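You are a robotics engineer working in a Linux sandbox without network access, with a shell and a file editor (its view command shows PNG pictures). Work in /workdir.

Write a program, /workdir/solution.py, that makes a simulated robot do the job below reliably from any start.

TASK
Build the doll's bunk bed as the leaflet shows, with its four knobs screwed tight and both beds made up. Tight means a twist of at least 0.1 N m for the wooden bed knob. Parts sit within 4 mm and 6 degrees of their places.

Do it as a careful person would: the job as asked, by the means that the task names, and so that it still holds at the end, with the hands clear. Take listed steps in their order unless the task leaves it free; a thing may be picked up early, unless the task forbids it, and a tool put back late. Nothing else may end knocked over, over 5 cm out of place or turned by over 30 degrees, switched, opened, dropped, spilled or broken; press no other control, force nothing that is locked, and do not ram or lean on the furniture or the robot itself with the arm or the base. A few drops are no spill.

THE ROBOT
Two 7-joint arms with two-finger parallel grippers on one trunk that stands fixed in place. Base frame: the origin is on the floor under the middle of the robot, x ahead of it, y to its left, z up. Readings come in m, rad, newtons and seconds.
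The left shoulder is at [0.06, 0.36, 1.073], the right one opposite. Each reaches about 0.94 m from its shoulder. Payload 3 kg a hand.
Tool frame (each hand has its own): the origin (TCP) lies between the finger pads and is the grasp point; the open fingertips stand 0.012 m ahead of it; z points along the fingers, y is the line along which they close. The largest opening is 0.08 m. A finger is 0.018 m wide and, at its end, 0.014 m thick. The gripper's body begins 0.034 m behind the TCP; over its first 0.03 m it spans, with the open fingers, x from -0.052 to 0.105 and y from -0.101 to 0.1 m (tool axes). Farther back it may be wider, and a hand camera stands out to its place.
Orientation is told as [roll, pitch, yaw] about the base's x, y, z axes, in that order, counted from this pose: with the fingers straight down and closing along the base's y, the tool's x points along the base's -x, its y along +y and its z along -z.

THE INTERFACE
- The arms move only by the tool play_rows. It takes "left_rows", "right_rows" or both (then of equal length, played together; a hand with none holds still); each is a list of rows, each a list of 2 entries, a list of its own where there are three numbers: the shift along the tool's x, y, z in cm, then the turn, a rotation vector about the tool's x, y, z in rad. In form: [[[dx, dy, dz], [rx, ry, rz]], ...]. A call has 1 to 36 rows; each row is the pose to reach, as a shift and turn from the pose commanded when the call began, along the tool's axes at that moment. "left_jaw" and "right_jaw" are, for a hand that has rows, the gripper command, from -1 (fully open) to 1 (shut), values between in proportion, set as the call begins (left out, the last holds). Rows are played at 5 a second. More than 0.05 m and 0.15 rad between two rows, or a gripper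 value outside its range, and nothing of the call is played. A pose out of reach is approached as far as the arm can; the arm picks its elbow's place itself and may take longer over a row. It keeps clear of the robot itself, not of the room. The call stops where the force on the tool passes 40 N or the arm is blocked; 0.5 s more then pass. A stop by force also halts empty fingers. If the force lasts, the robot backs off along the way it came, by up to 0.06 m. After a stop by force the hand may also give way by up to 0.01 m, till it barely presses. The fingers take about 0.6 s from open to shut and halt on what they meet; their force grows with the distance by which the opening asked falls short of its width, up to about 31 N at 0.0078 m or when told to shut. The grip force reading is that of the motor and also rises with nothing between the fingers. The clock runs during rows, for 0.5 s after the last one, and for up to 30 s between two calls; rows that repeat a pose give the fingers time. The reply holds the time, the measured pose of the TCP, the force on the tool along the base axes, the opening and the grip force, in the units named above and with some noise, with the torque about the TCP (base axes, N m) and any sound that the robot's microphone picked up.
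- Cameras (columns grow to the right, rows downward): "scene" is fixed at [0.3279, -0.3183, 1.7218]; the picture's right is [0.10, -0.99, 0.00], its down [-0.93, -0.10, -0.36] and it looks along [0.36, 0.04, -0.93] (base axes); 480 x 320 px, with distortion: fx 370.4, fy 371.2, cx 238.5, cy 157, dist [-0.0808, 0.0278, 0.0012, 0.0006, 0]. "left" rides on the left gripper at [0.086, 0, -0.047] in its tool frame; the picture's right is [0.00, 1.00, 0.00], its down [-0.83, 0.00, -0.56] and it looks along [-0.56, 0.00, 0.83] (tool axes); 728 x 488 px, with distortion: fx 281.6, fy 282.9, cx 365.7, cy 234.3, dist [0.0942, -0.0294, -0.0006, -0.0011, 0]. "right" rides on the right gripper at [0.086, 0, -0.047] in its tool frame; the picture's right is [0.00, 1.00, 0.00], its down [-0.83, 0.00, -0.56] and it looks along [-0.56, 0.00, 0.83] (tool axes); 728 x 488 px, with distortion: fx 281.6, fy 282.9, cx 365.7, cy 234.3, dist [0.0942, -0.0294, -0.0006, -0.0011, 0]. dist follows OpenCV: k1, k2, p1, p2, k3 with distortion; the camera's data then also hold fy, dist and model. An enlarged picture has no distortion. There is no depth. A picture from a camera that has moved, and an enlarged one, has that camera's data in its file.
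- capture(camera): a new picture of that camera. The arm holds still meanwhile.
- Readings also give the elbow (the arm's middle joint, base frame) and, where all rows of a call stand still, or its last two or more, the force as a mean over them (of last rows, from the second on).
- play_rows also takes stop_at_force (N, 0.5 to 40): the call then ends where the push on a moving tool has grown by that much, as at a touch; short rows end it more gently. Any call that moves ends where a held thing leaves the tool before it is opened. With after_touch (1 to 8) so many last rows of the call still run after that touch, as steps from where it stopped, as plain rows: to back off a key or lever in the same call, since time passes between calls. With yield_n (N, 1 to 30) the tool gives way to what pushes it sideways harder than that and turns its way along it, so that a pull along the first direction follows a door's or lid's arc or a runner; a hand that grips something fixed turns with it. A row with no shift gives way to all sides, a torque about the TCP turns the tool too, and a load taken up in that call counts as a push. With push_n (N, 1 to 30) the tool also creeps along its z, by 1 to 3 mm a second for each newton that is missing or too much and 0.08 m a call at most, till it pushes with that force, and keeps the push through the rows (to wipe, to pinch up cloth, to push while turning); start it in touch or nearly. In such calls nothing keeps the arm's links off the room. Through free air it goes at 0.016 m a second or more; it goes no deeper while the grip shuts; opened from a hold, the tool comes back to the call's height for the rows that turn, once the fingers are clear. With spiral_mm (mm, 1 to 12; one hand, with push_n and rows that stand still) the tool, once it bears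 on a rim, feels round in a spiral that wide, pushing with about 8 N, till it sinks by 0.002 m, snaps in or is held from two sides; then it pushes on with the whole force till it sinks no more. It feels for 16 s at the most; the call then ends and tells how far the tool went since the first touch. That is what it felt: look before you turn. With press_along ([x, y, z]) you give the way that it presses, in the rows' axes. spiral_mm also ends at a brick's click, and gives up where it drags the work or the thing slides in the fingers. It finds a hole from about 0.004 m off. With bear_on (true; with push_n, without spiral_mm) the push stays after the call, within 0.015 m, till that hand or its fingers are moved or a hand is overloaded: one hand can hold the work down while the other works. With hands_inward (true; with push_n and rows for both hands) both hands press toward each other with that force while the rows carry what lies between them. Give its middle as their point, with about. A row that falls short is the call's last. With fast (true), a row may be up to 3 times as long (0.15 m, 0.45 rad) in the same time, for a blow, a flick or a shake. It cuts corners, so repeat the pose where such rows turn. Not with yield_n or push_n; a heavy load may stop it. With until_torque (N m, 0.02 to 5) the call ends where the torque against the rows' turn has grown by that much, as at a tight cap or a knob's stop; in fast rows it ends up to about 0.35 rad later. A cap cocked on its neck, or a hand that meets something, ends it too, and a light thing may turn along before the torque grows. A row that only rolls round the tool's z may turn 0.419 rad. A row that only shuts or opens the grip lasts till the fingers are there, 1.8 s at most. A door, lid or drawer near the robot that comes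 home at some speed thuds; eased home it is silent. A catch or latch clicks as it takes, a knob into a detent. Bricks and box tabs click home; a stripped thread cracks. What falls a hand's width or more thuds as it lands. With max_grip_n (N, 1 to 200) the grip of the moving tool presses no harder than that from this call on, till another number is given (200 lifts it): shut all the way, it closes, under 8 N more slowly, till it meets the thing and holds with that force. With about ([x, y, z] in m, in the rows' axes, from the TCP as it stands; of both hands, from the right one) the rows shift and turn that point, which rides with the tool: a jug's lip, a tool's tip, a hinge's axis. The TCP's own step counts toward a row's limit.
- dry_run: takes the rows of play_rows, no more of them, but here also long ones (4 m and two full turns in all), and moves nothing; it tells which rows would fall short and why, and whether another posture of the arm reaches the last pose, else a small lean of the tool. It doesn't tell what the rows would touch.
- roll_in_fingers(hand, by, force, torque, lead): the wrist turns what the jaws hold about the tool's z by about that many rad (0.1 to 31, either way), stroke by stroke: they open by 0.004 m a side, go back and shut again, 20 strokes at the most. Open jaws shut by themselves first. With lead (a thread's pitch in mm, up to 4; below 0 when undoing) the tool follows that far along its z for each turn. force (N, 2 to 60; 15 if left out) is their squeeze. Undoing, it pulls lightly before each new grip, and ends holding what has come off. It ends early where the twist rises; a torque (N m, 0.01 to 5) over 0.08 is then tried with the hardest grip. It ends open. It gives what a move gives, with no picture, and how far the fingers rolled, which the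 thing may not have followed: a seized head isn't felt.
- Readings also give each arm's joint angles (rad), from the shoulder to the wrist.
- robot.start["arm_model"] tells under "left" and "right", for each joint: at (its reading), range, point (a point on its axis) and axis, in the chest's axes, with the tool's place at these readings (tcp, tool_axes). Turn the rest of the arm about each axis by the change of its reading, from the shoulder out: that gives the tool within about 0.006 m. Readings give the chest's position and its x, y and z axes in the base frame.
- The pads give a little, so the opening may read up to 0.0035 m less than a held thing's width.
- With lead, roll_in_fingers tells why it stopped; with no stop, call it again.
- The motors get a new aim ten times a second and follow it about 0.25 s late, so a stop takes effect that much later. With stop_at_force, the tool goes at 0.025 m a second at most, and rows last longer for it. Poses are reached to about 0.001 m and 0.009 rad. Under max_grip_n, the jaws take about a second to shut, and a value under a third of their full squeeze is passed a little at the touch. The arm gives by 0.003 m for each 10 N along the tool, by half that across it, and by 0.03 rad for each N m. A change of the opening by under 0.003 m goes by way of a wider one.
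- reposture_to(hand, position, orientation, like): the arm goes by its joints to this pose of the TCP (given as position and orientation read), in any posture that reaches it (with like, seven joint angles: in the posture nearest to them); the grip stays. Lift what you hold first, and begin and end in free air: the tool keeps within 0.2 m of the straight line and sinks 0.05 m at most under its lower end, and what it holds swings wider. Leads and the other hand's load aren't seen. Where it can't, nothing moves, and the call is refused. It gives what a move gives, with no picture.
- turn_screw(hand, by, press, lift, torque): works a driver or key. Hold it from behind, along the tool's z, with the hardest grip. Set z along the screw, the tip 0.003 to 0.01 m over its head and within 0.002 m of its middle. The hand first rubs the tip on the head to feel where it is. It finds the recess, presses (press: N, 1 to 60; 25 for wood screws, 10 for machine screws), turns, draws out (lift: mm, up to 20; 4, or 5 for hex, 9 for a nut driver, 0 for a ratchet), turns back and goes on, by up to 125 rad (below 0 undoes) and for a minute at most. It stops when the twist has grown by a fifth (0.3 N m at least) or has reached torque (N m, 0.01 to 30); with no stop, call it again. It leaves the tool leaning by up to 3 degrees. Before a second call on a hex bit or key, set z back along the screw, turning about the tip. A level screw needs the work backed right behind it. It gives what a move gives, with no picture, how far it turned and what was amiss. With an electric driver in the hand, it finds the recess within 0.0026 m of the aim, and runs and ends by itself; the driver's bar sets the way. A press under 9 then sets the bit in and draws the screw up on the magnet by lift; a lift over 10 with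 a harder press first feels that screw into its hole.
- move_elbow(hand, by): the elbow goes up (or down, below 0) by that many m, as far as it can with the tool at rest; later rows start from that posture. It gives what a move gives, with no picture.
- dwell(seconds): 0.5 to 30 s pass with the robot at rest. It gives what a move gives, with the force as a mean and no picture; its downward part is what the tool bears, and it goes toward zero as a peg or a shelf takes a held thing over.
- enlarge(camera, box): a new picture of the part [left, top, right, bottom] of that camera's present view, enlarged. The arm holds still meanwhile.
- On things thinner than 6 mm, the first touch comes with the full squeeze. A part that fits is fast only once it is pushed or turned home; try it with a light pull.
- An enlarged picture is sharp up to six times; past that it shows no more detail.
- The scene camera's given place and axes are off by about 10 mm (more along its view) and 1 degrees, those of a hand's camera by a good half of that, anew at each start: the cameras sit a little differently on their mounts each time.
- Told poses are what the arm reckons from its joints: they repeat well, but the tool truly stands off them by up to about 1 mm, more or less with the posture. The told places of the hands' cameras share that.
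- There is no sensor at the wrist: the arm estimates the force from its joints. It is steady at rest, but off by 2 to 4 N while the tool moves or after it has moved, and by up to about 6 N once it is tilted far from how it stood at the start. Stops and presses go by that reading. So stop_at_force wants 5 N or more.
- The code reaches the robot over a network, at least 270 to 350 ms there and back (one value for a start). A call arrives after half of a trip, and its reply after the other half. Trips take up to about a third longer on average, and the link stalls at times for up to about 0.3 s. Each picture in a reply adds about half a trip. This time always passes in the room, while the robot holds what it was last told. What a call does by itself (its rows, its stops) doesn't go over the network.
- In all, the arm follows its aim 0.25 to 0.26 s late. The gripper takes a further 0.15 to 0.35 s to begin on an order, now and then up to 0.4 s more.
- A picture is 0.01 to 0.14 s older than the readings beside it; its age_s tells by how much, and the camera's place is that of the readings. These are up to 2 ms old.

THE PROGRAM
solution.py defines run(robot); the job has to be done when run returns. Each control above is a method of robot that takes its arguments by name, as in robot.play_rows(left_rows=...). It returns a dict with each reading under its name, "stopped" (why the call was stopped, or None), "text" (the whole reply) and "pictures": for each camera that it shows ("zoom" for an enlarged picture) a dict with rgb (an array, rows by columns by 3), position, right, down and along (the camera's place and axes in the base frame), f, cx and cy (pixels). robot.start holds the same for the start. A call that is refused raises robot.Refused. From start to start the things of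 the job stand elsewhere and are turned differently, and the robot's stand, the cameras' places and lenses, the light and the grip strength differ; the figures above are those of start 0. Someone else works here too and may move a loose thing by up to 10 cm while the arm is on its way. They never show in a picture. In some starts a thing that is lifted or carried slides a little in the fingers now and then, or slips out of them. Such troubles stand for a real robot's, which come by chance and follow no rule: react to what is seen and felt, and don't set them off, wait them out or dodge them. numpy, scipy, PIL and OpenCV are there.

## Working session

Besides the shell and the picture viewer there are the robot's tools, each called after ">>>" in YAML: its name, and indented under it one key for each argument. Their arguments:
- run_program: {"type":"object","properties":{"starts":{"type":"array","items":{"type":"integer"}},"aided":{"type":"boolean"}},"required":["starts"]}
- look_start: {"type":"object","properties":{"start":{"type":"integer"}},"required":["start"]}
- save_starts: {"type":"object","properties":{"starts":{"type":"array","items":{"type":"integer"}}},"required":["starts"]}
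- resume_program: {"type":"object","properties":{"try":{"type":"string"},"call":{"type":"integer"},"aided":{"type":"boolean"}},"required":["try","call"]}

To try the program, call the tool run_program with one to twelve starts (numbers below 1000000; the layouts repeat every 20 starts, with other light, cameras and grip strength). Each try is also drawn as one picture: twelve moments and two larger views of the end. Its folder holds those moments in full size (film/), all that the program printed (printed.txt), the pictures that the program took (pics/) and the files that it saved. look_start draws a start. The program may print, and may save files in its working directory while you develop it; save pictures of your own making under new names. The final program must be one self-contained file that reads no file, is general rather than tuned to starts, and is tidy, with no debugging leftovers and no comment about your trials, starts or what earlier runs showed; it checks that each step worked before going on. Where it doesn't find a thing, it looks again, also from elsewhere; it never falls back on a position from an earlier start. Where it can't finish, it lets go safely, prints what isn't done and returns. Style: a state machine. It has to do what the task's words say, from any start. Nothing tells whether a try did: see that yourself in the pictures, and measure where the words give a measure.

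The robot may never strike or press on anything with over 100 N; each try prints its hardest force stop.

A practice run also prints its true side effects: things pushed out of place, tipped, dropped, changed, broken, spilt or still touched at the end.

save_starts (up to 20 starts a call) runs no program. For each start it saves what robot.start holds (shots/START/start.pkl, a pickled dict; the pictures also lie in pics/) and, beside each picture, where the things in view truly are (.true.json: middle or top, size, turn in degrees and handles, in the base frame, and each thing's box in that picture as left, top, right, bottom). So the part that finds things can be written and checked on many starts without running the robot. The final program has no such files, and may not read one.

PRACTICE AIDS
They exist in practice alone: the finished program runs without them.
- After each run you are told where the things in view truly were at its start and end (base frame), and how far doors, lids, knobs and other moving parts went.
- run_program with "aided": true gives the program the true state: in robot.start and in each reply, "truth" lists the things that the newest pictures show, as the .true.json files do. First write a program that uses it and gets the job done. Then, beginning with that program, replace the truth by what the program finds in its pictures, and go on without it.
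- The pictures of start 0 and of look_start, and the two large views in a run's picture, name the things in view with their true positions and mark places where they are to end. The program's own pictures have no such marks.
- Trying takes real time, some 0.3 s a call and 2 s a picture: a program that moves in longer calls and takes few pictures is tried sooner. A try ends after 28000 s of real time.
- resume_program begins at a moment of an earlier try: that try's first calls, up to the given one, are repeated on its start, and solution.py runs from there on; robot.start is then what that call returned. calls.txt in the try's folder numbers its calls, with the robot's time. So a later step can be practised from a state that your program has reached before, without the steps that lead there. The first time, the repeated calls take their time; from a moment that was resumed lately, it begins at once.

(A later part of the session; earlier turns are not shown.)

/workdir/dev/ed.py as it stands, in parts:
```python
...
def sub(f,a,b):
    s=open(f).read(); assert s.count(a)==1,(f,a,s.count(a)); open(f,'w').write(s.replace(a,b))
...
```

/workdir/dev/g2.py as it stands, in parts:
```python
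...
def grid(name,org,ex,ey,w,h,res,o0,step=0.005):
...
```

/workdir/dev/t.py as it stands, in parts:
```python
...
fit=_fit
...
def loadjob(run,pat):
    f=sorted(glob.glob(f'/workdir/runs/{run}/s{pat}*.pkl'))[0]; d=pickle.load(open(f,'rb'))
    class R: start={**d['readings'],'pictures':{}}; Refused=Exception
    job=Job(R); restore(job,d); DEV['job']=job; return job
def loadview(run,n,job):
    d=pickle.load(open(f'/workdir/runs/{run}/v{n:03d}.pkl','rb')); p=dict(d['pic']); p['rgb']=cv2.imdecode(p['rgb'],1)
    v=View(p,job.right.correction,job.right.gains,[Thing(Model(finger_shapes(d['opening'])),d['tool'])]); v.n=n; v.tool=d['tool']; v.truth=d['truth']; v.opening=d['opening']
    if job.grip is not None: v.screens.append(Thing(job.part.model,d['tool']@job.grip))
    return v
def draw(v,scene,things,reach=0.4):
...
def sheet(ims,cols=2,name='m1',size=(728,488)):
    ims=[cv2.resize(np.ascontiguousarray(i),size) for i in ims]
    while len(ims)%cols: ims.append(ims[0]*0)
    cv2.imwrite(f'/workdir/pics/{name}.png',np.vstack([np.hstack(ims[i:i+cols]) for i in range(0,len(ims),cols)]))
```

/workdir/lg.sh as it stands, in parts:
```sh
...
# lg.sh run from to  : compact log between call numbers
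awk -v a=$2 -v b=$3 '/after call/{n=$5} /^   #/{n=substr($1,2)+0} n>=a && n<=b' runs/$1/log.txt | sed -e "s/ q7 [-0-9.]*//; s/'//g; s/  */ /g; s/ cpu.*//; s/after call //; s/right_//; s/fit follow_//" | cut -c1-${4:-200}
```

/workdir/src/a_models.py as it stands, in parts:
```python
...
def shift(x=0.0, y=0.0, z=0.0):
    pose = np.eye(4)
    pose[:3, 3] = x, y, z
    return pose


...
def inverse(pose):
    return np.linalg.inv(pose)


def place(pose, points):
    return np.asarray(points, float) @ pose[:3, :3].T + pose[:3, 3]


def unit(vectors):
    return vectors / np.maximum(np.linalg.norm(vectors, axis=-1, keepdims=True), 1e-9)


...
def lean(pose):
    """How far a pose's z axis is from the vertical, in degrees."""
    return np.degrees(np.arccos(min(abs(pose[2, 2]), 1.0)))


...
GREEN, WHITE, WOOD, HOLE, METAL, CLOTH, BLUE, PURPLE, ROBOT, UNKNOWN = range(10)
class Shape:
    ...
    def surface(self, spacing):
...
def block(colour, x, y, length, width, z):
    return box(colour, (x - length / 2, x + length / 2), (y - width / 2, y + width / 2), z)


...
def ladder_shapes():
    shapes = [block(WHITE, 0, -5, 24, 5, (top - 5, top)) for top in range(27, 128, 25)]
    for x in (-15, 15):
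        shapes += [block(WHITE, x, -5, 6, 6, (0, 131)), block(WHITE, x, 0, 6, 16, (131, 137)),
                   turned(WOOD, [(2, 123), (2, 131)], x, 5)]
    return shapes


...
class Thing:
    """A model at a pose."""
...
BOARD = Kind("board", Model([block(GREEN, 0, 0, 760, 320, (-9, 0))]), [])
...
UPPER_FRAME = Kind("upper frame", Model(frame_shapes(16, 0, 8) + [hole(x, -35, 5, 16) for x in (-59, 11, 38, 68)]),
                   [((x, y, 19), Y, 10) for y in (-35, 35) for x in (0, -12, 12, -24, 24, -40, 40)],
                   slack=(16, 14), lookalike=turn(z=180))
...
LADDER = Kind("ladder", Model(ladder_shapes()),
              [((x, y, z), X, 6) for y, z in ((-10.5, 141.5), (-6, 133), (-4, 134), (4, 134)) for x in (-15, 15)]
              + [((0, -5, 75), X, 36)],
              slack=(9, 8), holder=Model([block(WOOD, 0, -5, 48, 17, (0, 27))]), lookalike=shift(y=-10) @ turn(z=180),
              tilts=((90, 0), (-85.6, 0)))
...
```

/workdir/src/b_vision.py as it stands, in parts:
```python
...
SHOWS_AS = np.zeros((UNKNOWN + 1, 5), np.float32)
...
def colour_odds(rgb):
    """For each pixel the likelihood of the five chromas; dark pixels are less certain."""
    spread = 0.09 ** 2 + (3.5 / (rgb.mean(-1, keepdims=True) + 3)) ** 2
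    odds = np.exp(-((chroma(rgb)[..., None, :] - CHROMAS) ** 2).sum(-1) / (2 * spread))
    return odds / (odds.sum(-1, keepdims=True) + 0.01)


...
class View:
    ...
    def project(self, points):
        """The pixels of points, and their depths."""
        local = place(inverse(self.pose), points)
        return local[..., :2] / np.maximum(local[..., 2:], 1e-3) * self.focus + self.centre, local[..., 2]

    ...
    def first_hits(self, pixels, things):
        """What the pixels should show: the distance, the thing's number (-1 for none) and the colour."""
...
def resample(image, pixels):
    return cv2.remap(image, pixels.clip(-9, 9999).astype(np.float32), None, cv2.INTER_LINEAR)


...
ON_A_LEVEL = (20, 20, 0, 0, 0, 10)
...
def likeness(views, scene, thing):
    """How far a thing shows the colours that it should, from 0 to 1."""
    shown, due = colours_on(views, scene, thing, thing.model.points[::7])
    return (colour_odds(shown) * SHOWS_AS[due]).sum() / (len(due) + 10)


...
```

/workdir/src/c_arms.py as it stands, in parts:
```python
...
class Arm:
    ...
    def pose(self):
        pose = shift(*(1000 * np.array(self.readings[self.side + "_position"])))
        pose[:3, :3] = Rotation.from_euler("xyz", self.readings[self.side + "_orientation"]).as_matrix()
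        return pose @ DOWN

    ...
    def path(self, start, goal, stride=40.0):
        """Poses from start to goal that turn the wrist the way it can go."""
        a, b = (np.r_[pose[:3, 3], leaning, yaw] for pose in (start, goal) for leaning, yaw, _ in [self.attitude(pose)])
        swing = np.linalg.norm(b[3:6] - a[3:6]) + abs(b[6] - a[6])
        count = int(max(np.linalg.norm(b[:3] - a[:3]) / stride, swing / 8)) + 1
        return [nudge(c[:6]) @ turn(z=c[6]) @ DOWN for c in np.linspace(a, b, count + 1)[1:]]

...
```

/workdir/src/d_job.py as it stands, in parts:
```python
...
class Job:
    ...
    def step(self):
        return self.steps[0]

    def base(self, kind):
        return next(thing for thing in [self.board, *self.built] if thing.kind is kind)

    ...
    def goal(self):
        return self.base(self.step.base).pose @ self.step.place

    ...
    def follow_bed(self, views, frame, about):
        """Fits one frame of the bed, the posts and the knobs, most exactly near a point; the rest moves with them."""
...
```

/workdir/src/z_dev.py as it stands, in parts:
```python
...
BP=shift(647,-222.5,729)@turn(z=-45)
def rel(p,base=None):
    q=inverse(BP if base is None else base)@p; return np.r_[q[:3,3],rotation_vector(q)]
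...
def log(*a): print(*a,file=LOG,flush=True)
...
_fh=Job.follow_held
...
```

```bash
cd /workdir && cat dev/ed.py && python - <<'E'
exec(open('/workdir/dev/ed.py').read())
sub(A,"shapes = [block(WHITE, 0, -5, 24, 5, (top - 5, top)) for top in range(27, 128, 25)]","shapes = [block(WHITE, 0, -5, 24, 5, (z - 3, z + 3)) for z in range(23, 124, 25)]")
E
cat > /tmp/a3.py <<'E'
exec(open('/workdir/dev/t.py').read())
def true(v,name):
    T=v.truth; T=T['things'] if isinstance(T,dict) else T
    return [x for x in T if name in x['name']][0]
for run,s,ns in (('022_start13','160',(150,152,154,156,158,160,163)),('022_start14','148',(138,140,142,144,146,148,151))):
    job=loadjob(run,s); V=[loadview(run,n,job) for n in ns]
    p=[x for x in job.loose if x.kind is LADDER][0]; sc=[t for t in job.scene if t is not p]
    q=Thing(p.model,p.pose); s=fit(V[:-1],sc,[q],ON_A_LEVEL,4); print(s,rel(q.pose,p.pose),place(q.pose,q.model.middle),true(V[-1],'ladder')['centre'])
    s=fit(V[-1:],sc,[q],(5,5,0,0,0,5),4); print(s,rel(q.pose,p.pose),place(q.pose,q.model.middle))
import re
for run in ['022_start13','022_start14','022_start15','022_start18','022_start19','021_start47']:
    L=open(f'/workdir/runs/{run}/log.txt').read()
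    for n in re.findall(r'== align after call (\d+) step ladder',L):
        job=loadjob(run,f'{int(n):03d}_align'); 
        if job.step.base is BOARD: continue
        v=loadview(run,int(n)+1,job); g=job.grip; c0=place(v.tool@g,job.part.model.middle); s=_fh(job,[v]); 
        job.follow_bed([v],job.base(UPPER_FRAME),job.goal[:3,3])
        fr=job.base(UPPER_FRAME).pose; R=fr[:3,:3]
        c=place(job.part.pose,job.part.model.middle)
        try:
            t=true(v,'ladder'); f=true(v,'upper')
            print(run,n,'sup %.2f'%s,'prior err',(c0-1000*np.array(t['centre']))@R,'err',(c-1000*np.array(t['centre']))@R,'frame err',(place(fr,(0,0,8))-1000*np.array(f['centre']))@R,'rot',rel(job.part.pose,fr)[3:],t['tilt'],t['yaw'],f['yaw'],'lean',round(lean(v.tool)))
        except Exception as e: print(run,n,s,e)
E
python /tmp/a3.py
```

```text
A,B,C,D,Z='/workdir/src/a_models.py','/workdir/src/b_vision.py','/workdir/src/c_arms.py','/workdir/src/d_job.py','/workdir/src/z_dev.py'
def sub(f,a,b):
    s=open(f).read(); assert s.count(a)==1,(f,a,s.count(a)); open(f,'w').write(s.replace(a,b))
def span(f,a,b,new):
    s=open(f).read(); assert s.count(a)==1,(a,s.count(a)); i=s.index(a); j=len(s) if b is None else s.index(b,i); open(f,'w').write(s[:i]+new+s[j:])
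0.8377551020408163 [-0.05  0.12  1.61 -0.    0.03 -0.  ] [ 835.38 -349.18  731.7 ] [0.834, -0.348, 0.732]
0.898125 [ 0.97  0.08  1.04  0.    0.01 -0.  ] [ 834.39 -348.6   731.7 ]
0.8489304812834224 [-0.01  0.12  1.53 -0.   -0.01  0.  ] [ 834.78 -277.32  731.42] [0.836, -0.279, 0.732]
0.8788927335640139 [ 0.08  0.05  0.67 -0.   -0.    0.  ] [ 834.67 -276.46  731.42]
022_start13 168 sup 0.92 prior err [ 0.79 -3.36 -2.9 ] err [ 1.58  0.49 -1.69] frame err [ 0.76 -0.99 -0.15] rot [ 1.96  0.18 -0.15] 4 -45.0 -45.0 lean 50
022_start13 182 sup 0.96 prior err [ 1.04 -1.23 -4.19] err [ 1.17  1.   -1.35] frame err [ 0.11 -0.1  -0.36] rot [1.56 0.14 0.3 ] 2 -45.0 -45.0 lean 47
022_start13 196 sup 0.97 prior err [ 1.6  -1.51 -4.17] err [ 1.27  0.06 -1.06] frame err [ 1.39 -1.01 -0.5 ] rot [1.44 0.13 0.3 ] 2 -45.0 -45.0 lean 46
022_start13 210 sup 0.93 prior err [ 0.94 -1.99 -3.25] err [ 0.7   0.61 -2.48] frame err [ 1.18 -0.4  -0.74] rot [ 1.7  -0.15 -0.03] 3 -45.0 -45.0 lean 45
022_start14 156 sup 0.91 prior err [ 0.36  2.02 -4.11] err [-0.86 -0.18 -2.15] frame err [-0.75 -0.99 -0.97] rot [-1.13  0.52  0.14] 1 -42.0 -45.0 lean 43
022_start14 170 sup 0.98 prior err [-1.61 -1.97 -3.79] err [-1.56 -0.01 -1.51] frame err [-0.68 -0.84 -0.89] rot [ 1.36 -0.32  0.58] 1 -45.0 -45.0 lean 44
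022_start14 183 sup 0.98 prior err [-0.97 -2.77 -3.98] err [-0.93  0.56 -0.9 ] frame err [-0.06 -0.23 -0.83] rot [ 2.2   0.41 -0.13] 2 -45.0 -45.0 lean 43
022_start15 125 sup 0.91 prior err [ 0.21 -0.27 -1.07] err [ 0.4   0.32 -0.65] frame err [ 0.9   0.9  -0.18] rot [ 0.62 -0.27  0.57] 0 -45.0 -46.0 lean 0
022_start18 86 sup 0.95 prior err [ 0.36 -0.68 -1.88] err [ 0.37  0.75 -0.85] frame err [ 0.07  0.77 -0.71] rot [ 0.8  -0.04  0.06] 0 -45.0 -45.0 lean 0
022_start19 150 sup 0.93 prior err [ 0.4  -1.06  1.39] err [ 0.12 -0.06  1.58] frame err [-0.32  0.79  1.1 ] rot [ 0.34  0.19 -0.09] 1 -45.0 -45.0 lean 0
021_start47 423 sup 0.93 prior err [-0.73 -0.89  0.43] err [-0.9  -0.98  0.31] frame err [-0.82 -0.49  0.27] rot [-0.07 -0.03  0.04] 0 -47.0 -48.0 lean 0
```

```bash
cd /workdir && for r in runs/0*; do [ -f $r/log.txt ] && awk -v r=$r '/^== /{k=$7" "$8} /push_n.: 9/{print r, k, $0}' $r/log.txt; done | sed -e "s/ q7 [-0-9.]*//; s/'//g; s/  */ /g; s/runs.//; s/ t=[0-9.]* r 10//; s/ w [0-9.]* g [0-9.]*//; s/\[stops so.*//; s/cpu//" | awk '{k=$2} k!="post/13"&&k!="post/12"&&k!="post/11"&&k!="post/10"||/spiral/' | cut -c1-200 | tail -60; for r in runs/0*; do [ -f $r/log.txt ] && awk '/^== /{st=$2;k=$7} /^== seat/{split($7,a,"/"); kk=a[1]; n[kk]++} /push_n.: 9/&&!/spiral/{p[kk]++} /spiral/{s[kk]++} END{for(k in n) print k,n[k],p[k]+0,s[k]+0}' $r/log.txt; done | awk '{n[$1]+=$2;p[$1]+=$3;s[$1]+=$4} END{for(k in n) print k,n[k],p[k],s[k]}'
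```

```text
015_start3 post/10  #104 t=205.7 r 3 {push_n: 9, spiral_mm: 3} [-87.2 -9.8 106.5] wr -21 w 13.7 F [1.4, 4.8, 8.2] Tz -0.01 [the right tool went since the first touch: [-0.0001, -0.0032, -0.0024]]
018_start3 ladder/2  #400 {push_n: 9} [ 36.3 -19. 149.9] wr -12 w 5.3 F [-2.6, -2.0, 8.3] Tz -0.12 
018_start3 ladder/2  #401 {push_n: 9, spiral_mm: 2.5} [ 36. -16.5 140.2] wr -11 w 5.3 F [-0.1, 2.4, 10.8] Tz -0.06 [the right tool went since the first touch: [0.0018, 0.0019, -0.0031]]
019_start29 post/10  #101 {push_n: 9, spiral_mm: 2.5} [-86.7 -8.1 111.5] wr -20 F [1.1, -2.1, 0.7] Tz -0.11 stopped in row 10 (right hand): it sank and bears again, or is held from two sides; the comm
019_start31 post/11  #88 {push_n: 9, spiral_mm: 2.5} [ 89.1 -6.4 109.1] wr -6 F [0.6, -3.0, 1.1] Tz 0.16 stopped in row 10 (right hand): it sank and bears again, or is held from two sides; the command
019_start32 post/10  #105 {push_n: 9, spiral_mm: 2.5} [-91.4 -9.3 109.5] wr -21 F [0.3, -0.4, 2.1] Tz -0.03 stopped in row 10 (right hand): it sank and bears again, or is held from two sides; the comm
020_start40 ladder/2  #445 {push_n: 9} [ 36.5 -15.6 141. ] wr -10 F [-2.3, 0.9, 9.5] Tz 0.14 
020_start40 guard rail/1 #471 {push_n: 9} [-25.7 -1.8 159.2] wr 74 F [-4.2, -3.3, 8.9] Tz 0.14 
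020_start42 ladder/2  #466 {push_n: 9} [ 36. -8.4 145. ] wr -11 F [-2.4, -2.2, 7.7] Tz -0.06 
020_start43 guard rail/1 #455 {push_n: 9} [-21.3 2.8 167.2] wr 70 F [-2.1, 0.5, 9.0] Tz -0.17 
020_start43 guard rail/1 #456 {push_n: 9, spiral_mm: 2.5} [-20.5 2.3 160.9] wr 71 F [-1.5, 0.4, 1.0] Tz 0.01 stopped in row 10 (right hand): it sank and bears again, or is held from two sides; the com
020_start44 ladder/2  #437 {push_n: 9} [ 33.7 -15.7 142.8] wr -14 F [-1.8, 1.9, 0.4] Tz 0.08 
020_start45 guard rail/1 #440 {push_n: 9} [-24. -5.2 170.2] wr 71 F [-2.0, 3.7, 9.3] Tz 0.13 
020_start45 guard rail/1 #441 {push_n: 9, spiral_mm: 2.5} [-24.7 -3.5 160.9] wr 71 F [-0.2, 1.4, 2.2] Tz 0.11 stopped in row 10 (right hand): it sank and bears again, or is held from two sides; the co
020_start46 ladder/2  #424 {push_n: 9} [ 37.9 -10.2 148.4] wr -13 F [-2.1, 0.4, 8.8] Tz 0.02 
020_start46 ladder/2  #425 {push_n: 9, spiral_mm: 2.5} [ 39.3 -10.6 143.3] wr -13 F [-1.5, -1.0, 0.3] Tz -0.04 stopped in row 10 (right hand): it sank and bears again, or is held from two sides; the c
020_start48 post/13  #72 {push_n: 9, spiral_mm: 2.5} [ 89.6 66.1 109.7] wr -11 F [2.2, -1.1, 0.9] Tz 0.11 stopped in row 10 (right hand): it sank and bears again, or is held from two sides; the comman
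020_start48 post/11  #104 {push_n: 9, spiral_mm: 2.5} [ 90.2 -9.6 109.8] wr -6 F [0.9, -1.0, 0.5] Tz -0.08 stopped in row 10 (right hand): it sank and bears again, or is held from two sides; the comma
020_start48 ladder/2  #431 {push_n: 9} [ 37.5 -17.7 155.3] wr -14 F [-2.5, -3.2, 9.6] Tz 0.17 
020_start48 ladder/2  #432 {push_n: 9, spiral_mm: 2.5} [ 37.3 -18.6 146.3] wr -15 F [0.4, -0.5, 1.5] Tz -0.03 stopped in row 10 (right hand): it sank and bears again, or is held from two sides; the co
020_start48 guard rail/1 #448 {push_n: 9} [-23.3 -0.1 158.8] wr 70 F [-1.0, -1.5, 8.7] Tz 0.12 
020_start49 guard rail/1 #480 {push_n: 9} [-29.2 15.8 171.7] wr 65 F [-1.4, 0.9, 9.8] Tz 0.1 
020_start49 guard rail/1 #481 {push_n: 9, spiral_mm: 2.5} [-28.8 14.4 158.8] wr 65 F [-0.5, 1.2, 2.6] Tz 0.15 stopped in row 10 (right hand): it sank and bears again, or is held from two sides; the co
020_start50 ladder/2  #411 {push_n: 9} [ 38.6 -16.5 141.4] wr -10 F [-0.7, -2.4, 8.6] Tz -0.05 
020_start51 guard rail/1 #431 {push_n: 9} [-25.4 0.5 168.3] wr 72 F [-2.6, -1.7, 9.0] Tz -0.04 
020_start51 guard rail/1 #432 {push_n: 9, spiral_mm: 2.5} [-25.5 0.7 159.5] wr 72 F [-0.7, 0.6, 1.9] Tz 0.02 stopped in row 10 (right hand): it sank and bears again, or is held from two sides; the com
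021_start47 ladder/2  #428 {push_n: 9} [ 36.3 -23.2 140.9] wr -12 F [-1.8, -0.2, 8.6] Tz 0.16 
021_start47 guard rail/1 #446 {push_n: 9} [-30.7 -3.3 172.7] wr 72 F [-1.3, -3.5, 10.9] Tz 0.22 
021_start47 guard rail/1 #447 {push_n: 9, spiral_mm: 2.5} [-25.8 -4.9 166.9] wr 71 F [-0.8, -1.9, 1.8] Tz 0.14 stopped in row 10 (right hand): it sank and bears again, or is held from two sides; the c
021_start47 guard rail/1 #461 {push_n: 9} [-24.7 -3.6 157.8] wr 72 F [-5.3, -3.8, 10.4] Tz 0.23 
022_start12 post/13  #51 {push_n: 9, spiral_mm: 2.5} [ 91.1 -11.5 111. ] wr -5 F [-0.9, -0.1, 0.9] Tz -0.06 stopped in row 10 (right hand): it sank and bears again, or is held from two sides; the comm
022_start13 ladder/9  #172 {push_n: 9} [ 69. -22.1 153.1] wr -7 F [0.3, -4.7, 8.0] Tz 0.51 
022_start13 ladder/9  #173 {push_n: 9, spiral_mm: 2.5} [ 71.5 -24. 152. ] wr -5 F [-0.3, -2.2, 7.0] Tz 0.41 [the right tool went since the first touch: [0.0005, -0.0032, -0.001]]
022_start13 ladder/9  #186 {push_n: 9} [ 69.5 -21.8 151.6] wr -7 F [-1.6, -1.5, 8.9] Tz 0.1 
022_start13 ladder/9  #187 {push_n: 9, spiral_mm: 2.5} [ 68. -22.8 150.9] wr -8 F [1.4, -4.5, 9.0] Tz 0.25 [the right tool went since the first touch: [-0.0019, 0.0002, -0.0008]]
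022_start13 ladder/9  #200 {push_n: 9} [ 69.3 -23.6 150.9] wr -8 F [1.4, -3.5, 9.5] Tz 0.45 
022_start13 ladder/9  #201 {push_n: 9, spiral_mm: 2.5} [ 69.4 -25.1 150.1] wr -7 F [0.3, -3.2, 8.4] Tz 0.15 [the right tool went since the first touch: [-0.0011, -0.0011, -0.0007]]
022_start13 ladder/9  #214 {push_n: 9} [ 69.1 -21.8 150.2] wr -7 F [0.5, -3.9, 8.4] Tz 0.42 
022_start13 ladder/9  #215 {push_n: 9, spiral_mm: 2.5} [ 69.9 -22.2 150.2] wr -7 F [1.1, -1.4, 7.0] Tz 0.24 [the right tool went since the first touch: [0.0002, -0.0008, -0.0001]]
022_start14 ladder/10  #160 {push_n: 9} [ 68. -31. 146.9] wr -6 F [-1.2, 1.9, 7.6] Tz -0.27 
022_start14 ladder/10  #161 {push_n: 9, spiral_mm: 2.5} [ 66. -32. 146.1] wr -7 F [-0.8, -1.4, 7.8] Tz -0.24 [the right tool went since the first touch: [-0.0021, 0.0006, -0.0008]]
022_start14 ladder/10  #174 {push_n: 9} [ 67.4 -31.6 146.4] wr -7 F [0.0, 1.1, 9.4] Tz -0.2 
022_start14 ladder/10  #175 {push_n: 9, spiral_mm: 2.5} [ 69.4 -33.9 145.5] wr -6 F [0.5, 3.9, 8.3] Tz -0.13 [the right tool went since the first touch: [0.0001, -0.0028, -0.0009]]
022_start14 ladder/10  #187 {push_n: 9} [ 69.2 -31.4 146.3] wr -6 F [-1.7, 0.5, 8.7] Tz -0.2 
022_start14 ladder/10  #188 {push_n: 9, spiral_mm: 2.5} [ 71.9 -32.5 145.3] wr -5 F [-0.7, 3.3, 5.4] Tz -0.14 [the right tool went since the first touch: [0.0011, -0.0025, -0.0008]]
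022_start15 ladder/9  #129 {push_n: 9} [ 39.1 -18.9 143.6] wr -10 F [-1.0, 0.5, 10.5] Tz 0.05 
022_start18 post/13  #51 {push_n: 9, spiral_mm: 2.5} [ 88.5 -8.9 109.1] wr -6 F [-2.8, 1.3, -0.2] Tz 0.01 stopped in row 10 (right hand): it sank and bears again, or is held from two sides; the comman
022_start19 post/13  #51 {push_n: 9, spiral_mm: 2.5} [ 90.7 -5.2 109.6] wr -5 F [0.0, 1.6, 1.6] Tz 0.05 stopped in row 10 (right hand): it sank and bears again, or is held from two sides; the commande
guard 14 8 5
purple 15 0 0
upper 29 0 0
mattress 50 0 0
knob 123 0 0
ladder 25 16 10
post 142 16 9
blue 27 0 0
```

```bash
cd /workdir && cp -r src src_022 && cat > dev/vol.py <<'E'
VOXEL = 3.0


class Volume:
    """Voxel by voxel, how far the views speak for a colour that the known things do not explain."""

    LOW, HIGH = np.array([-470, -210, -9]), np.array([470, 260, 200])

    def __init__(self, views, scene, pose, colours):
        self.pose = pose
        self.grid = np.stack(np.meshgrid(*map(np.arange, self.LOW, self.HIGH, [VOXEL] * 3), indexing="ij"), -1)
        self.evidence = np.zeros((*self.grid.shape[:3], len(colours)), np.float32)
        points = place(pose, self.grid).reshape(len(self.grid), -1, 3)
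        for view in views:
            odds = view.odds[::2, ::2]
            pixels = 2.0 * np.indices(odds.shape[:2])[::-1].reshape(2, -1).T
            distance, _, due = (values.reshape(odds.shape[:2]) for values in view.first_hits(pixels, scene))
            usual = np.where((due == UNKNOWN)[..., None], cv2.blur(odds, (31, 31)), SHOWS_AS[due])
            evidence = np.log((odds @ SHOWS_AS[colours].T + 0.1) / ((odds * usual).sum(-1, keepdims=True) + 0.1))
            pixels = view.project(points)[0] / 2
            seen = resample(np.minimum(distance, 9999).astype(np.float32), pixels) > np.linalg.norm(points - view.pose[:3, 3], axis=-1)
            self.evidence += (np.atleast_3d(resample(evidence, pixels)) * seen[..., None]).reshape(self.evidence.shape) / len(views)

    def score(self, turns, shifts, points, channels):
        cells = ((points @ turns.swapaxes(-1, -2) + shifts[..., None, :] - self.LOW) / VOXEL + 0.5).astype(int)
        inside = ((cells >= 0) & (cells < self.evidence.shape[:3])).all(-1)
        cells[~inside] = 0
        return np.where(inside, self.evidence[cells[..., 0], cells[..., 1], cells[..., 2], channels], -2).mean(-1)


def search_anywhere(views, scene, pose, kind, count=8, seeds=60000, keep=300):
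    """The best few poses of a part that may lie in any way, on other things or beside the board."""
    random, model = np.random.default_rng(0), kind.model
    colours = sorted(set(model.colours) - {HOLE, METAL})
    points = np.vstack([np.column_stack([p := s.surface(3.0), np.full(len(p), colours.index(s.colour))]) for s in model.shapes if s.colour in colours])
    points = points[np.unique(np.round(points / 3), axis=0, return_index=True)[1]]
    points = random.permutation(points)[:120]
    points, channels = points[:, :3] - model.middle, points[:, 3].astype(int)
    t0=time.time()
    volume = Volume(views, scene, pose, colours)
    t1=time.time()
    main = np.bincount(channels).argmax()
    weights = np.maximum(volume.evidence[..., main], 0).ravel().astype(float) ** 2
    spots = volume.grid.reshape(-1, 3)[random.choice(len(weights), seeds, p=weights / weights.sum())]
    turns = (Rotation.from_rotvec(np.outer(random.uniform(0, 2 * np.pi, seeds), Z)).as_matrix()
             @ Rotation.from_rotvec(random.normal(0, 0.35, (seeds, 3))).as_matrix()
             @ random.choice([rest[:3, :3] for rest in [np.eye(4), *kind.rests]], seeds))
    shifts = spots - (turns @ random.choice(points[channels == main], seeds)[..., None])[..., 0]
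    scores = volume.score(turns, shifts, points[:40], channels[:40])
    best = scores.argsort()[-keep:]
    turns, shifts = turns[best], shifts[best]
    for spread in np.geomspace(10, 1, 24):
        steps = random.normal(0, spread, (keep, 16, 6)) * (random.random((keep, 16, 6)) < 0.5)
        steps[:, 0] = 0
        turns = turns[:, None] @ Rotation.from_rotvec(steps[..., 3:].reshape(-1, 3) / gyr(points)).as_matrix().reshape(keep, -1, 3, 3)
        shifts = shifts[:, None] + steps[..., :3]
        scores = volume.score(turns, shifts, points, channels)
        turns, shifts, scores = (v[np.arange(keep), scores.argmax(1)] for v in (turns, shifts, scores))
    found = []
    for i in scores.argsort()[::-1]:
        p = shift(*shifts[i]); p[:3, :3] = turns[i]
        p = pose @ p @ shift(*-model.middle)
        if len(found) < count and all(min(np.abs(place(p @ twin, points + model.middle) - place(q, points + model.middle)).max() for twin in model.twins) > 8 for _, q in found):
            found.append((scores[i], p))
    if VERBOSE: print('   time',round(t1-t0,1),round(time.time()-t1,1))
    return found
def gyr(points):
    return np.sqrt((points**2).sum(1,keepdims=True)-points**2).max(0)
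VERBOSE=True
E
cat > dev/f1.py <<'E'
exec(open('/workdir/dev/t.py').read()); exec(open('/workdir/dev/vol.py').read())
import re
def cases():
    for r in sorted(glob.glob('/workdir/runs/022_start*')):
        run=os.path.basename(r); L=open(r+'/log.txt').read()
        for m in re.finditer(r'DROP (.*?) (mid|end|lift|high|tilt|flip).*?== survey after call (\d+)',L,re.S):
            n=int(m.group(3)); ns=sorted(int(os.path.basename(f)[1:4]) for f in glob.glob(r+'/v*.pkl')); ns=[x for x in ns if x>n][:6]
            if len(ns)==6: yield run,n,ns,m.group(1),m.group(2)
def truth_of(V,kind):
    out={}
    for v in V:
        T=v.truth; T=T['things'] if isinstance(T,dict) else T
        for x in T:
            if 'centre' in x and kind.name.split()[-1] in x['name'] and abs(1000*max(x['size'])-np.ptp(kind.model.corners,axis=0).max())<4: out[tuple(np.round(x['centre'],2))]=x
    return list(out.values())
if __name__=='__main__':
  sel=sys.argv[1:]
  ims=[]
  for run,n,ns,name,mode in cases():
    if sel and f'{run[9:]}:{n}' not in sel: continue
    job=loadjob(run,f'{n:03d}_survey'); V=[loadview(run,k,job) for k in ns]; kind=job.part.kind
    print(run,n,name,mode)
    T=truth_of(V,kind); best=None
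    for sc,p in search_anywhere(V,job.scene,job.board.pose,kind):
        t=Thing(kind.model,p); s=fit(V,job.scene,[t],(10,10,6,8,8,8),5); lk=likeness(V,job.scene,t); c=place(t.pose,kind.model.middle)
        x=min(T,key=lambda x:np.linalg.norm(1000*np.array(x['centre'])-c)); q=1.8*(s-.5)*lk
        print('    sc %.2f sup %.2f like %.2f q %.2f'%(sc,s,lk,q),'pre',round(np.linalg.norm(1000*np.array(x['centre'])-place(p,kind.model.middle)),1),'err',round(np.linalg.norm(1000*np.array(x['centre'])-c),1),'tilt',round(np.degrees(np.arccos(t.pose[2,2]))),x['tilt'],place(inverse(BP),c).round())
        if best is None or q>best[0]: best=q,t
    ims.append(draw(V[4],job.scene,[best[1]]))
  sheet(ims,3)
E
python dev/f1.py 6:183 9:129 8:43 10:96 11:96 15:143 19:95 19:166 13:125
```

```text
022_start10 96 upper frame mid
   time 4.1 1.3
    sc 0.87 sup 0.25 like 0.61 q -0.27 pre 30.2 err 30.0 tilt 111 116 [106.  24.  74.]
    sc 0.83 sup 0.22 like 0.61 q -0.31 pre 19.0 err 21.8 tilt 98 116 [96. 24. 64.]
    sc 0.79 sup 0.65 like 0.82 q 0.22 pre 15.6 err 1.1 tilt 64 116 [76. 18. 70.]
    sc 0.78 sup 0.65 like 0.81 q 0.22 pre 17.3 err 1.1 tilt 64 116 [76. 18. 70.]
    sc 0.77 sup 0.65 like 0.82 q 0.22 pre 14.2 err 1.1 tilt 64 116 [76. 18. 70.]
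    sc 0.76 sup 0.16 like 0.55 q -0.34 pre 12.6 err 12.3 tilt 83 116 [86. 14. 78.]
    sc 0.76 sup 0.58 like 0.71 q 0.11 pre 10.1 err 6.5 tilt 105 116 [77. 12. 68.]
    sc 0.73 sup 0.40 like 0.73 q -0.13 pre 19.4 err 10.7 tilt 64 116 [75. 23. 61.]
022_start11 96 upper frame end
   time 3.9 1.1
    sc 1.50 sup 0.91 like 0.92 q 0.68 pre 3.2 err 1.1 tilt 17 17 [ 10.  29. 137.]
    sc 1.49 sup 0.91 like 0.92 q 0.68 pre 5.9 err 1.1 tilt 17 17 [ 10.  29. 137.]
    sc 1.46 sup 0.87 like 0.92 q 0.62 pre 4.0 err 1.1 tilt 17 17 [ 10.  29. 137.]
    sc 1.45 sup 0.87 like 0.92 q 0.62 pre 4.7 err 1.1 tilt 17 17 [ 10.  29. 137.]
    sc 1.45 sup 0.91 like 0.92 q 0.68 pre 5.0 err 1.1 tilt 17 17 [ 10.  29. 137.]
    sc 1.44 sup 0.91 like 0.92 q 0.68 pre 5.2 err 1.1 tilt 17 17 [ 10.  29. 137.]
    sc 1.42 sup 0.87 like 0.93 q 0.62 pre 6.9 err 1.1 tilt 17 17 [ 10.  29. 137.]
    sc 1.42 sup 0.87 like 0.92 q 0.62 pre 3.5 err 1.1 tilt 17 17 [ 10.  29. 137.]
022_start13 125 ladder lift
   time 4.1 1.5
    sc 1.80 sup 0.87 like 0.94 q 0.62 pre 1.3 err 1.0 tilt 98 98 [-309.  -16.   17.]
    sc 1.67 sup 0.79 like 0.87 q 0.46 pre 8.4 err 10.2 tilt 98 98 [-309.  -15.   27.]
    sc 1.65 sup 0.80 like 0.88 q 0.47 pre 10.0 err 10.2 tilt 98 98 [-309.  -15.   27.]
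    sc 1.58 sup 0.78 like 0.90 q 0.46 pre 6.1 err 9.3 tilt 82 98 [-309.   -7.   16.]
    sc 1.58 sup 0.78 like 0.91 q 0.46 pre 9.2 err 9.3 tilt 82 98 [-309.   -7.   16.]
    sc 1.57 sup 0.74 like 0.89 q 0.39 pre 12.3 err 13.7 tilt 82 98 [-309.   -6.   26.]
    sc 1.56 sup 0.87 like 0.94 q 0.62 pre 1.5 err 1.0 tilt 98 98 [-309.  -16.   17.]
    sc 1.50 sup 0.74 like 0.90 q 0.40 pre 13.2 err 13.7 tilt 82 98 [-309.   -6.   26.]
022_start15 143 guard rail end
   time 4.0 1.2
    sc 0.42 sup 0.73 like 0.81 q 0.34 pre 272.8 err 271.5 tilt 42 90 [-212.  179.   25.]
    sc 0.40 sup 0.76 like 0.90 q 0.42 pre 281.0 err 285.1 tilt 27 90 [-200.  198.    2.]
    sc 0.40 sup 0.82 like 0.83 q 0.48 pre 281.5 err 280.6 tilt 129 90 [-202.  188.    2.]
    sc 0.40 sup 0.83 like 0.88 q 0.52 pre 270.6 err 272.4 tilt 11 90 [-194.  189.   10.]
    sc 0.39 sup 0.81 like 0.88 q 0.49 pre 271.1 err 271.1 tilt 2 90 [-191.  189.    8.]
    sc 0.39 sup 0.77 like 0.90 q 0.44 pre 284.4 err 286.3 tilt 114 90 [-205.  193.    0.]
    sc 0.39 sup 0.74 like 0.88 q 0.38 pre 275.9 err 279.2 tilt 37 90 [-204.  191.   11.]
    sc 0.39 sup 0.75 like 0.91 q 0.41 pre 278.9 err 278.8 tilt 29 90 [-199.  193.    9.]
022_start19 95 guard rail mid
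   time 4.6 1.1
    sc 1.53 sup 0.91 like 0.91 q 0.66 pre 1.9 err 1.1 tilt 1 0 [-77. -31.  18.]
    sc 1.47 sup 0.91 like 0.91 q 0.67 pre 3.3 err 1.2 tilt 1 0 [-77. -31.  19.]
    sc 1.41 sup 0.91 like 0.91 q 0.67 pre 4.3 err 1.3 tilt 1 0 [-77. -31.  19.]
    sc 1.34 sup 0.69 like 0.76 q 0.26 pre 17.6 err 25.7 tilt 170 0 [-77. -33.  44.]
    sc 1.33 sup 0.92 like 0.92 q 0.69 pre 5.0 err 1.5 tilt 3 0 [-77. -30.  19.]
    sc 1.30 sup 0.91 like 0.91 q 0.67 pre 9.0 err 1.3 tilt 3 0 [-77. -30.  18.]
    sc 1.30 sup 0.72 like 0.75 q 0.30 pre 18.2 err 25.9 tilt 175 0 [-77. -32.  44.]
    sc 1.29 sup 0.91 like 0.91 q 0.67 pre 3.6 err 1.1 tilt 2 0 [-77. -30.  18.]
022_start19 166 purple pillow mid
   time 3.8 1.0
    sc 1.82 sup 0.71 like 0.86 q 0.33 pre 2.3 err 1.3 tilt 65 24 [ 33.  -2. 144.]
    sc 1.79 sup 0.73 like 0.82 q 0.34 pre 1.0 err 1.6 tilt 115 24 [ 34.  -2. 144.]
    sc 1.74 sup 0.62 like 0.84 q 0.19 pre 2.6 err 2.2 tilt 80 24 [ 34.  -2. 144.]
    sc 1.74 sup 0.89 like 0.84 q 0.58 pre 2.6 err 1.3 tilt 43 24 [ 33.  -2. 144.]
    sc 1.70 sup 0.56 like 0.84 q 0.09 pre 2.4 err 1.5 tilt 96 24 [ 33.  -2. 144.]
    sc 1.70 sup 0.68 like 0.84 q 0.27 pre 1.3 err 1.1 tilt 120 24 [ 33.  -2. 144.]
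    sc 1.67 sup 0.56 like 0.85 q 0.09 pre 0.8 err 1.0 tilt 67 24 [ 32.  -1. 144.]
    sc 1.67 sup 0.43 like 0.84 q -0.10 pre 3.1 err 7.1 tilt 81 24 [ 33.  -7. 139.]
022_start6 183 post mid
   time 3.8 1.1
    sc 2.16 sup 0.94 like 0.92 q 0.74 pre 3.8 err 1.9 tilt 114 113 [-121.   24.   24.]
    sc 2.12 sup 0.86 like 0.91 q 0.59 pre 5.8 err 2.2 tilt 115 113 [-121.   24.   26.]
    sc 2.03 sup 0.87 like 0.92 q 0.61 pre 2.1 err 2.6 tilt 113 113 [-121.   24.   23.]
    sc 1.98 sup 0.69 like 0.78 q 0.27 pre 5.9 err 7.6 tilt 63 113 [-115.   28.   30.]
    sc 1.97 sup 0.68 like 0.79 q 0.25 pre 5.4 err 6.6 tilt 65 113 [-115.   30.   26.]
    sc 1.92 sup 0.72 like 0.76 q 0.31 pre 6.4 err 7.5 tilt 67 113 [-115.   30.   28.]
    sc 1.91 sup 0.87 like 0.90 q 0.60 pre 6.9 err 3.1 tilt 112 113 [-121.   24.   23.]
    sc 1.86 sup 0.55 like 0.80 q 0.07 pre 2.7 err 1.7 tilt 56 113 [-121.   24.   26.]
022_start8 43 mattress end
   time 4.0 1.2
    sc 1.55 sup 0.48 like 0.86 q -0.03 pre 12.9 err 15.9 tilt 80 9 [-8. 29. 58.]
    sc 1.53 sup 0.80 like 0.91 q 0.48 pre 4.6 err 2.2 tilt 28 9 [-9. 33. 42.]
    sc 1.52 sup 0.43 like 0.85 q -0.11 pre 10.2 err 12.3 tilt 67 9 [-9. 34. 55.]
    sc 1.52 sup 0.66 like 0.89 q 0.26 pre 10.2 err 8.2 tilt 38 9 [-9. 30. 49.]
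    sc 1.52 sup 0.46 like 0.87 q -0.06 pre 11.9 err 13.6 tilt 101 9 [-8. 31. 56.]
    sc 1.51 sup 0.64 like 0.89 q 0.22 pre 7.0 err 7.4 tilt 31 9 [-7. 32. 50.]
    sc 1.51 sup 0.51 like 0.89 q 0.02 pre 9.1 err 11.5 tilt 89 9 [-10.  24.  44.]
    sc 1.50 sup 0.62 like 0.87 q 0.19 pre 14.2 err 15.9 tilt 99 9 [-5. 24. 54.]
022_start9 129 post lift
   time 3.9 1.2
    sc 1.00 sup 0.93 like 0.80 q 0.62 pre 0.7 err 0.7 tilt 105 105 [-340.  178.    9.]
    sc 0.90 sup 0.92 like 0.81 q 0.62 pre 2.5 err 0.6 tilt 104 105 [-340.  178.    8.]
    sc 0.86 sup 0.75 like 0.69 q 0.32 pre 13.6 err 9.1 tilt 75 105 [-340.  168.   11.]
    sc 0.83 sup 0.86 like 0.81 q 0.52 pre 4.2 err 1.7 tilt 106 105 [-340.  178.   10.]
    sc 0.82 sup 0.70 like 0.67 q 0.24 pre 15.9 err 10.9 tilt 76 105 [-340.  168.   13.]
    sc 0.81 sup 0.88 like 0.82 q 0.55 pre 3.0 err 1.5 tilt 104 105 [-340.  178.    9.]
    sc 0.81 sup 0.74 like 0.67 q 0.29 pre 10.4 err 10.0 tilt 78 105 [-340.  168.   11.]
    sc 0.75 sup 0.73 like 0.75 q 0.31 pre 11.4 err 6.2 tilt 117 105 [-341.  171.    7.]
```

```bash
cd /workdir && python - <<'E'
s=open('dev/vol.py').read()
s=s.replace("cv2.blur(odds, (31, 31))","broad")
s=s.replace("            usual = np.where","            broad = cv2.morphologyEx(cv2.morphologyEx(odds, cv2.MORPH_CLOSE, np.ones((5, 5))), cv2.MORPH_OPEN, np.ones((15, 15)))\n            usual = np.where")
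s=s.replace("""    def score(self, turns, shifts, points, channels):""","""    def score(self, turns, shifts, points, channels, shell=None):
        if shell is not None:
            return self.score(turns, shifts, points, channels) - SH * np.maximum(self.values(turns, shifts, shell, MAIN[0]), 0).mean(-1)
        return self.values(turns, shifts, points, channels).mean(-1)

    def values(self, turns, shifts, points, channels):""").replace("channels], -2).mean(-1)","channels], -2)")
s=s.replace("    weights = np","""    MAIN[0]=main
    shell = random.choice(points, 600) + 7 * unit(random.normal(size=(600, 3)))
    depth = np.maximum.reduceat((shell + model.middle) @ model.planes[:, :3].T + model.planes[:, 3], model.first_plane, axis=1).min(1)
    shell = shell[depth > 3.5][:80]
    weights = np""")
s=s.replace("scores = volume.score(turns, shifts, points, channels)","scores = volume.score(turns, shifts, points, channels, shell)")
s=s.replace("points[:40], channels[:40])","points[:40], channels[:40], shell[:20])")
s+="MAIN=[0]; SH=float(os.environ.get('SH',0.7))\n"
open('dev/vol.py','w').write(s)
E
python dev/f1.py 6:183 9:129 8:43 10:96 11:96 15:143 19:95 19:166 13:125 | awk '/^022/{print;n=0} /sc /{if(++n<=6)print}'
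```

```text
022_start10 96 upper frame mid
    sc 0.77 sup 0.43 like 0.61 q -0.08 pre 138.0 err 142.1 tilt 58 0 [ -1. 173.  22.]
    sc 0.51 sup 0.28 like 0.65 q -0.26 pre 28.3 err 18.0 tilt 66 116 [72. 24. 55.]
    sc 0.47 sup 0.41 like 0.70 q -0.12 pre 25.8 err 11.5 tilt 64 116 [70. 21. 62.]
    sc 0.43 sup 0.32 like 0.66 q -0.22 pre 38.0 err 20.6 tilt 64 116 [72. 26. 53.]
    sc 0.42 sup 0.39 like 0.80 q -0.16 pre 138.1 err 136.3 tilt 10 0 [ 47. 156.  -5.]
    sc 0.41 sup 0.66 like 0.78 q 0.23 pre 10.7 err 0.8 tilt 64 116 [77. 19. 70.]
022_start11 96 upper frame end
    sc 1.21 sup 0.91 like 0.92 q 0.68 pre 2.9 err 1.1 tilt 17 17 [ 10.  29. 137.]
    sc 1.18 sup 0.91 like 0.92 q 0.68 pre 5.7 err 1.1 tilt 17 17 [ 10.  29. 137.]
    sc 1.17 sup 0.91 like 0.92 q 0.68 pre 4.9 err 1.1 tilt 17 17 [ 10.  29. 137.]
    sc 1.17 sup 0.87 like 0.92 q 0.62 pre 2.5 err 1.1 tilt 17 17 [ 10.  29. 137.]
    sc 1.14 sup 0.91 like 0.92 q 0.68 pre 2.3 err 1.1 tilt 17 17 [ 10.  29. 137.]
    sc 1.10 sup 0.87 like 0.93 q 0.62 pre 6.8 err 1.1 tilt 17 17 [ 10.  29. 137.]
022_start13 125 ladder lift
    sc 1.41 sup 0.87 like 0.94 q 0.62 pre 1.4 err 1.0 tilt 98 98 [-309.  -16.   17.]
    sc 1.30 sup 0.80 like 0.88 q 0.47 pre 9.7 err 10.2 tilt 98 98 [-309.  -15.   27.]
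    sc 1.26 sup 0.74 like 0.89 q 0.39 pre 11.1 err 13.7 tilt 82 98 [-309.   -6.   26.]
    sc 1.25 sup 0.79 like 0.89 q 0.47 pre 6.6 err 10.2 tilt 98 98 [-309.  -15.   27.]
    sc 1.25 sup 0.75 like 0.91 q 0.40 pre 13.4 err 13.7 tilt 82 98 [-309.   -6.   26.]
    sc 1.22 sup 0.78 like 0.91 q 0.46 pre 6.6 err 9.3 tilt 82 98 [-309.   -7.   16.]
022_start15 143 guard rail end
    sc 0.72 sup 0.75 like 0.82 q 0.37 pre 192.0 err 194.8 tilt 81 90 [ 41. 171.  33.]
    sc 0.69 sup 0.62 like 0.75 q 0.16 pre 197.0 err 199.2 tilt 54 90 [ 49. 169.  28.]
    sc 0.67 sup 0.64 like 0.82 q 0.21 pre 197.1 err 197.4 tilt 56 90 [ 40. 169.  27.]
    sc 0.66 sup 0.67 like 0.78 q 0.24 pre 190.2 err 187.4 tilt 74 90 [ 64. 160.  49.]
    sc 0.66 sup 0.63 like 0.80 q 0.19 pre 188.3 err 188.9 tilt 59 90 [ 47. 162.  36.]
    sc 0.65 sup 0.67 like 0.79 q 0.25 pre 199.6 err 197.2 tilt 52 90 [ 64. 163.  35.]
022_start19 95 guard rail mid
    sc 1.31 sup 0.91 like 0.91 q 0.66 pre 1.6 err 1.1 tilt 1 0 [-77. -31.  19.]
    sc 1.22 sup 0.91 like 0.91 q 0.66 pre 3.7 err 1.2 tilt 1 0 [-77. -31.  19.]
    sc 1.20 sup 0.91 like 0.92 q 0.68 pre 3.4 err 1.3 tilt 2 0 [-77. -31.  19.]
    sc 1.20 sup 0.91 like 0.92 q 0.68 pre 4.8 err 1.1 tilt 2 0 [-77. -30.  18.]
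    sc 1.16 sup 0.91 like 0.91 q 0.67 pre 5.8 err 1.4 tilt 2 0 [-77. -31.  19.]
    sc 1.08 sup 0.81 like 0.88 q 0.48 pre 4.4 err 3.5 tilt 12 0 [-78. -28.  17.]
022_start19 166 purple pillow mid
    sc 1.47 sup 0.78 like 0.82 q 0.41 pre 2.2 err 1.9 tilt 57 24 [ 34.  -2. 144.]
    sc 1.43 sup 0.73 like 0.86 q 0.35 pre 2.9 err 1.3 tilt 64 24 [ 33.  -2. 144.]
    sc 1.40 sup 0.87 like 0.81 q 0.54 pre 2.4 err 1.4 tilt 133 24 [ 33.  -2. 144.]
    sc 1.36 sup 0.66 like 0.84 q 0.25 pre 2.6 err 1.0 tilt 120 24 [ 33.  -2. 144.]
    sc 1.34 sup 0.79 like 0.81 q 0.42 pre 2.3 err 2.4 tilt 119 24 [ 34.  -2. 143.]
    sc 1.29 sup 0.67 like 0.84 q 0.26 pre 3.7 err 0.9 tilt 66 24 [ 33.  -2. 144.]
022_start6 183 post mid
    sc 1.57 sup 0.86 like 0.93 q 0.60 pre 4.1 err 2.9 tilt 114 113 [-121.   24.   23.]
    sc 1.49 sup 0.75 like 0.91 q 0.41 pre 4.6 err 2.3 tilt 114 113 [-121.   24.   26.]
    sc 1.40 sup 0.61 like 0.80 q 0.16 pre 4.3 err 7.5 tilt 62 113 [-115.   29.   29.]
    sc 1.36 sup 0.54 like 0.84 q 0.07 pre 6.5 err 4.8 tilt 56 113 [-123.   22.   24.]
    sc 1.36 sup 0.52 like 0.85 q 0.04 pre 4.3 err 3.2 tilt 55 113 [-122.   24.   26.]
    sc 1.34 sup 0.92 like 0.93 q 0.71 pre 12.3 err 1.9 tilt 114 113 [-121.   23.   25.]
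022_start8 43 mattress end
    sc 1.11 sup 0.83 like 0.92 q 0.54 pre 7.9 err 1.2 tilt 3 9 [-9. 34. 43.]
    sc 1.06 sup 0.90 like 0.93 q 0.66 pre 9.3 err 1.1 tilt 3 9 [-9. 34. 43.]
    sc 1.04 sup 0.85 like 0.90 q 0.56 pre 12.2 err 6.8 tilt 1 9 [-1. 35. 42.]
    sc 1.04 sup 0.93 like 0.92 q 0.72 pre 7.4 err 1.6 tilt 9 9 [-9. 34. 44.]
    sc 1.02 sup 0.76 like 0.88 q 0.42 pre 11.0 err 10.1 tilt 5 9 [ 1. 34. 39.]
    sc 1.01 sup 0.84 like 0.91 q 0.56 pre 14.9 err 15.7 tilt 14 9 [ 7. 37. 38.]
022_start9 129 post lift
    sc 1.29 sup 0.93 like 0.84 q 0.64 pre 4.6 err 0.7 tilt 105 105 [-340.  178.    8.]
    sc 1.23 sup 0.92 like 0.81 q 0.62 pre 2.4 err 0.7 tilt 105 105 [-340.  177.    9.]
    sc 1.15 sup 0.87 like 0.81 q 0.54 pre 2.2 err 1.9 tilt 105 105 [-340.  178.   10.]
    sc 1.13 sup 0.76 like 0.68 q 0.32 pre 9.9 err 9.1 tilt 75 105 [-340.  169.   11.]
    sc 1.08 sup 0.74 like 0.67 q 0.29 pre 9.7 err 9.8 tilt 77 105 [-340.  168.   11.]
    sc 1.06 sup 0.73 like 0.68 q 0.28 pre 11.9 err 10.2 tilt 73 105 [-340.  168.   12.]
```

```bash
cd /workdir && python - <<'E'
import re
s=open('dev/vol.py').read()
s=re.sub(r"broad = .*","broad = colour_odds(cv2.medianBlur(view.rgb[::2, ::2].clip(0, 255).astype(np.uint8), 31).astype(np.float32))",s)
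s=s.replace("            pixels = view.project(points)[0] / 2\n","            view.ev=evidence\n            pixels = view.project(points)[0] / 2\n")
open('dev/vol.py','w').write(s)
s=open('dev/f1.py').read()
s=s.replace("  sheet(ims,3)","    if os.environ.get('EV'): ims+=[cv2.applyColorMap((128+50*v.ev[::-1,::-1,MAIN[0]]).clip(0,255).astype(np.uint8),cv2.COLORMAP_JET) for v in V[:5]]\n  sheet(ims,3)")
open('dev/f1.py','w').write(s)
E
EV=1 python dev/f1.py 15:143 9:129 | awk '/^022/{print;n=0} /sc /{if(++n<=8)print}'
```

```text
022_start15 143 guard rail end
    sc 0.77 sup 0.74 like 0.80 q 0.35 pre 271.6 err 270.5 tilt 41 90 [-211.  179.   26.]
    sc 0.76 sup 0.78 like 0.72 q 0.36 pre 251.7 err 247.7 tilt 62 90 [147. 171.  40.]
    sc 0.75 sup 0.88 like 0.82 q 0.57 pre 297.3 err 298.5 tilt 67 90 [182. 208.  29.]
    sc 0.75 sup 0.75 like 0.74 q 0.34 pre 254.5 err 251.0 tilt 55 90 [148. 170.  34.]
    sc 0.72 sup 0.89 like 0.79 q 0.56 pre 296.6 err 298.7 tilt 63 90 [182. 211.  35.]
    sc 0.71 sup 0.68 like 0.74 q 0.24 pre 248.7 err 244.7 tilt 39 90 [144. 166.  36.]
    sc 0.71 sup 0.74 like 0.81 q 0.35 pre 275.4 err 272.6 tilt 50 90 [-214.  180.   26.]
    sc 0.70 sup 0.89 like 0.84 q 0.58 pre 294.0 err 298.0 tilt 64 90 [181. 209.  31.]
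022_start9 129 post lift
    sc 1.17 sup 0.93 like 0.84 q 0.65 pre 4.9 err 0.7 tilt 105 105 [-340.  178.    8.]
    sc 1.15 sup 0.93 like 0.80 q 0.62 pre 1.4 err 0.7 tilt 105 105 [-340.  177.    9.]
    sc 1.05 sup 0.75 like 0.70 q 0.31 pre 10.4 err 9.4 tilt 76 105 [-340.  168.   11.]
    sc 1.01 sup 0.71 like 0.69 q 0.26 pre 8.4 err 8.8 tilt 75 105 [-340.  169.   12.]
    sc 0.98 sup 0.86 like 0.80 q 0.53 pre 1.0 err 1.7 tilt 105 105 [-340.  178.   10.]
    sc 0.98 sup 0.77 like 0.81 q 0.39 pre 3.2 err 1.2 tilt 102 105 [-339.  178.    7.]
    sc 0.97 sup 0.76 like 0.69 q 0.32 pre 11.6 err 8.8 tilt 74 105 [-340.  169.   11.]
    sc 0.85 sup 0.77 like 0.69 q 0.33 pre 12.6 err 8.8 tilt 74 105 [-340.  169.   11.]
```

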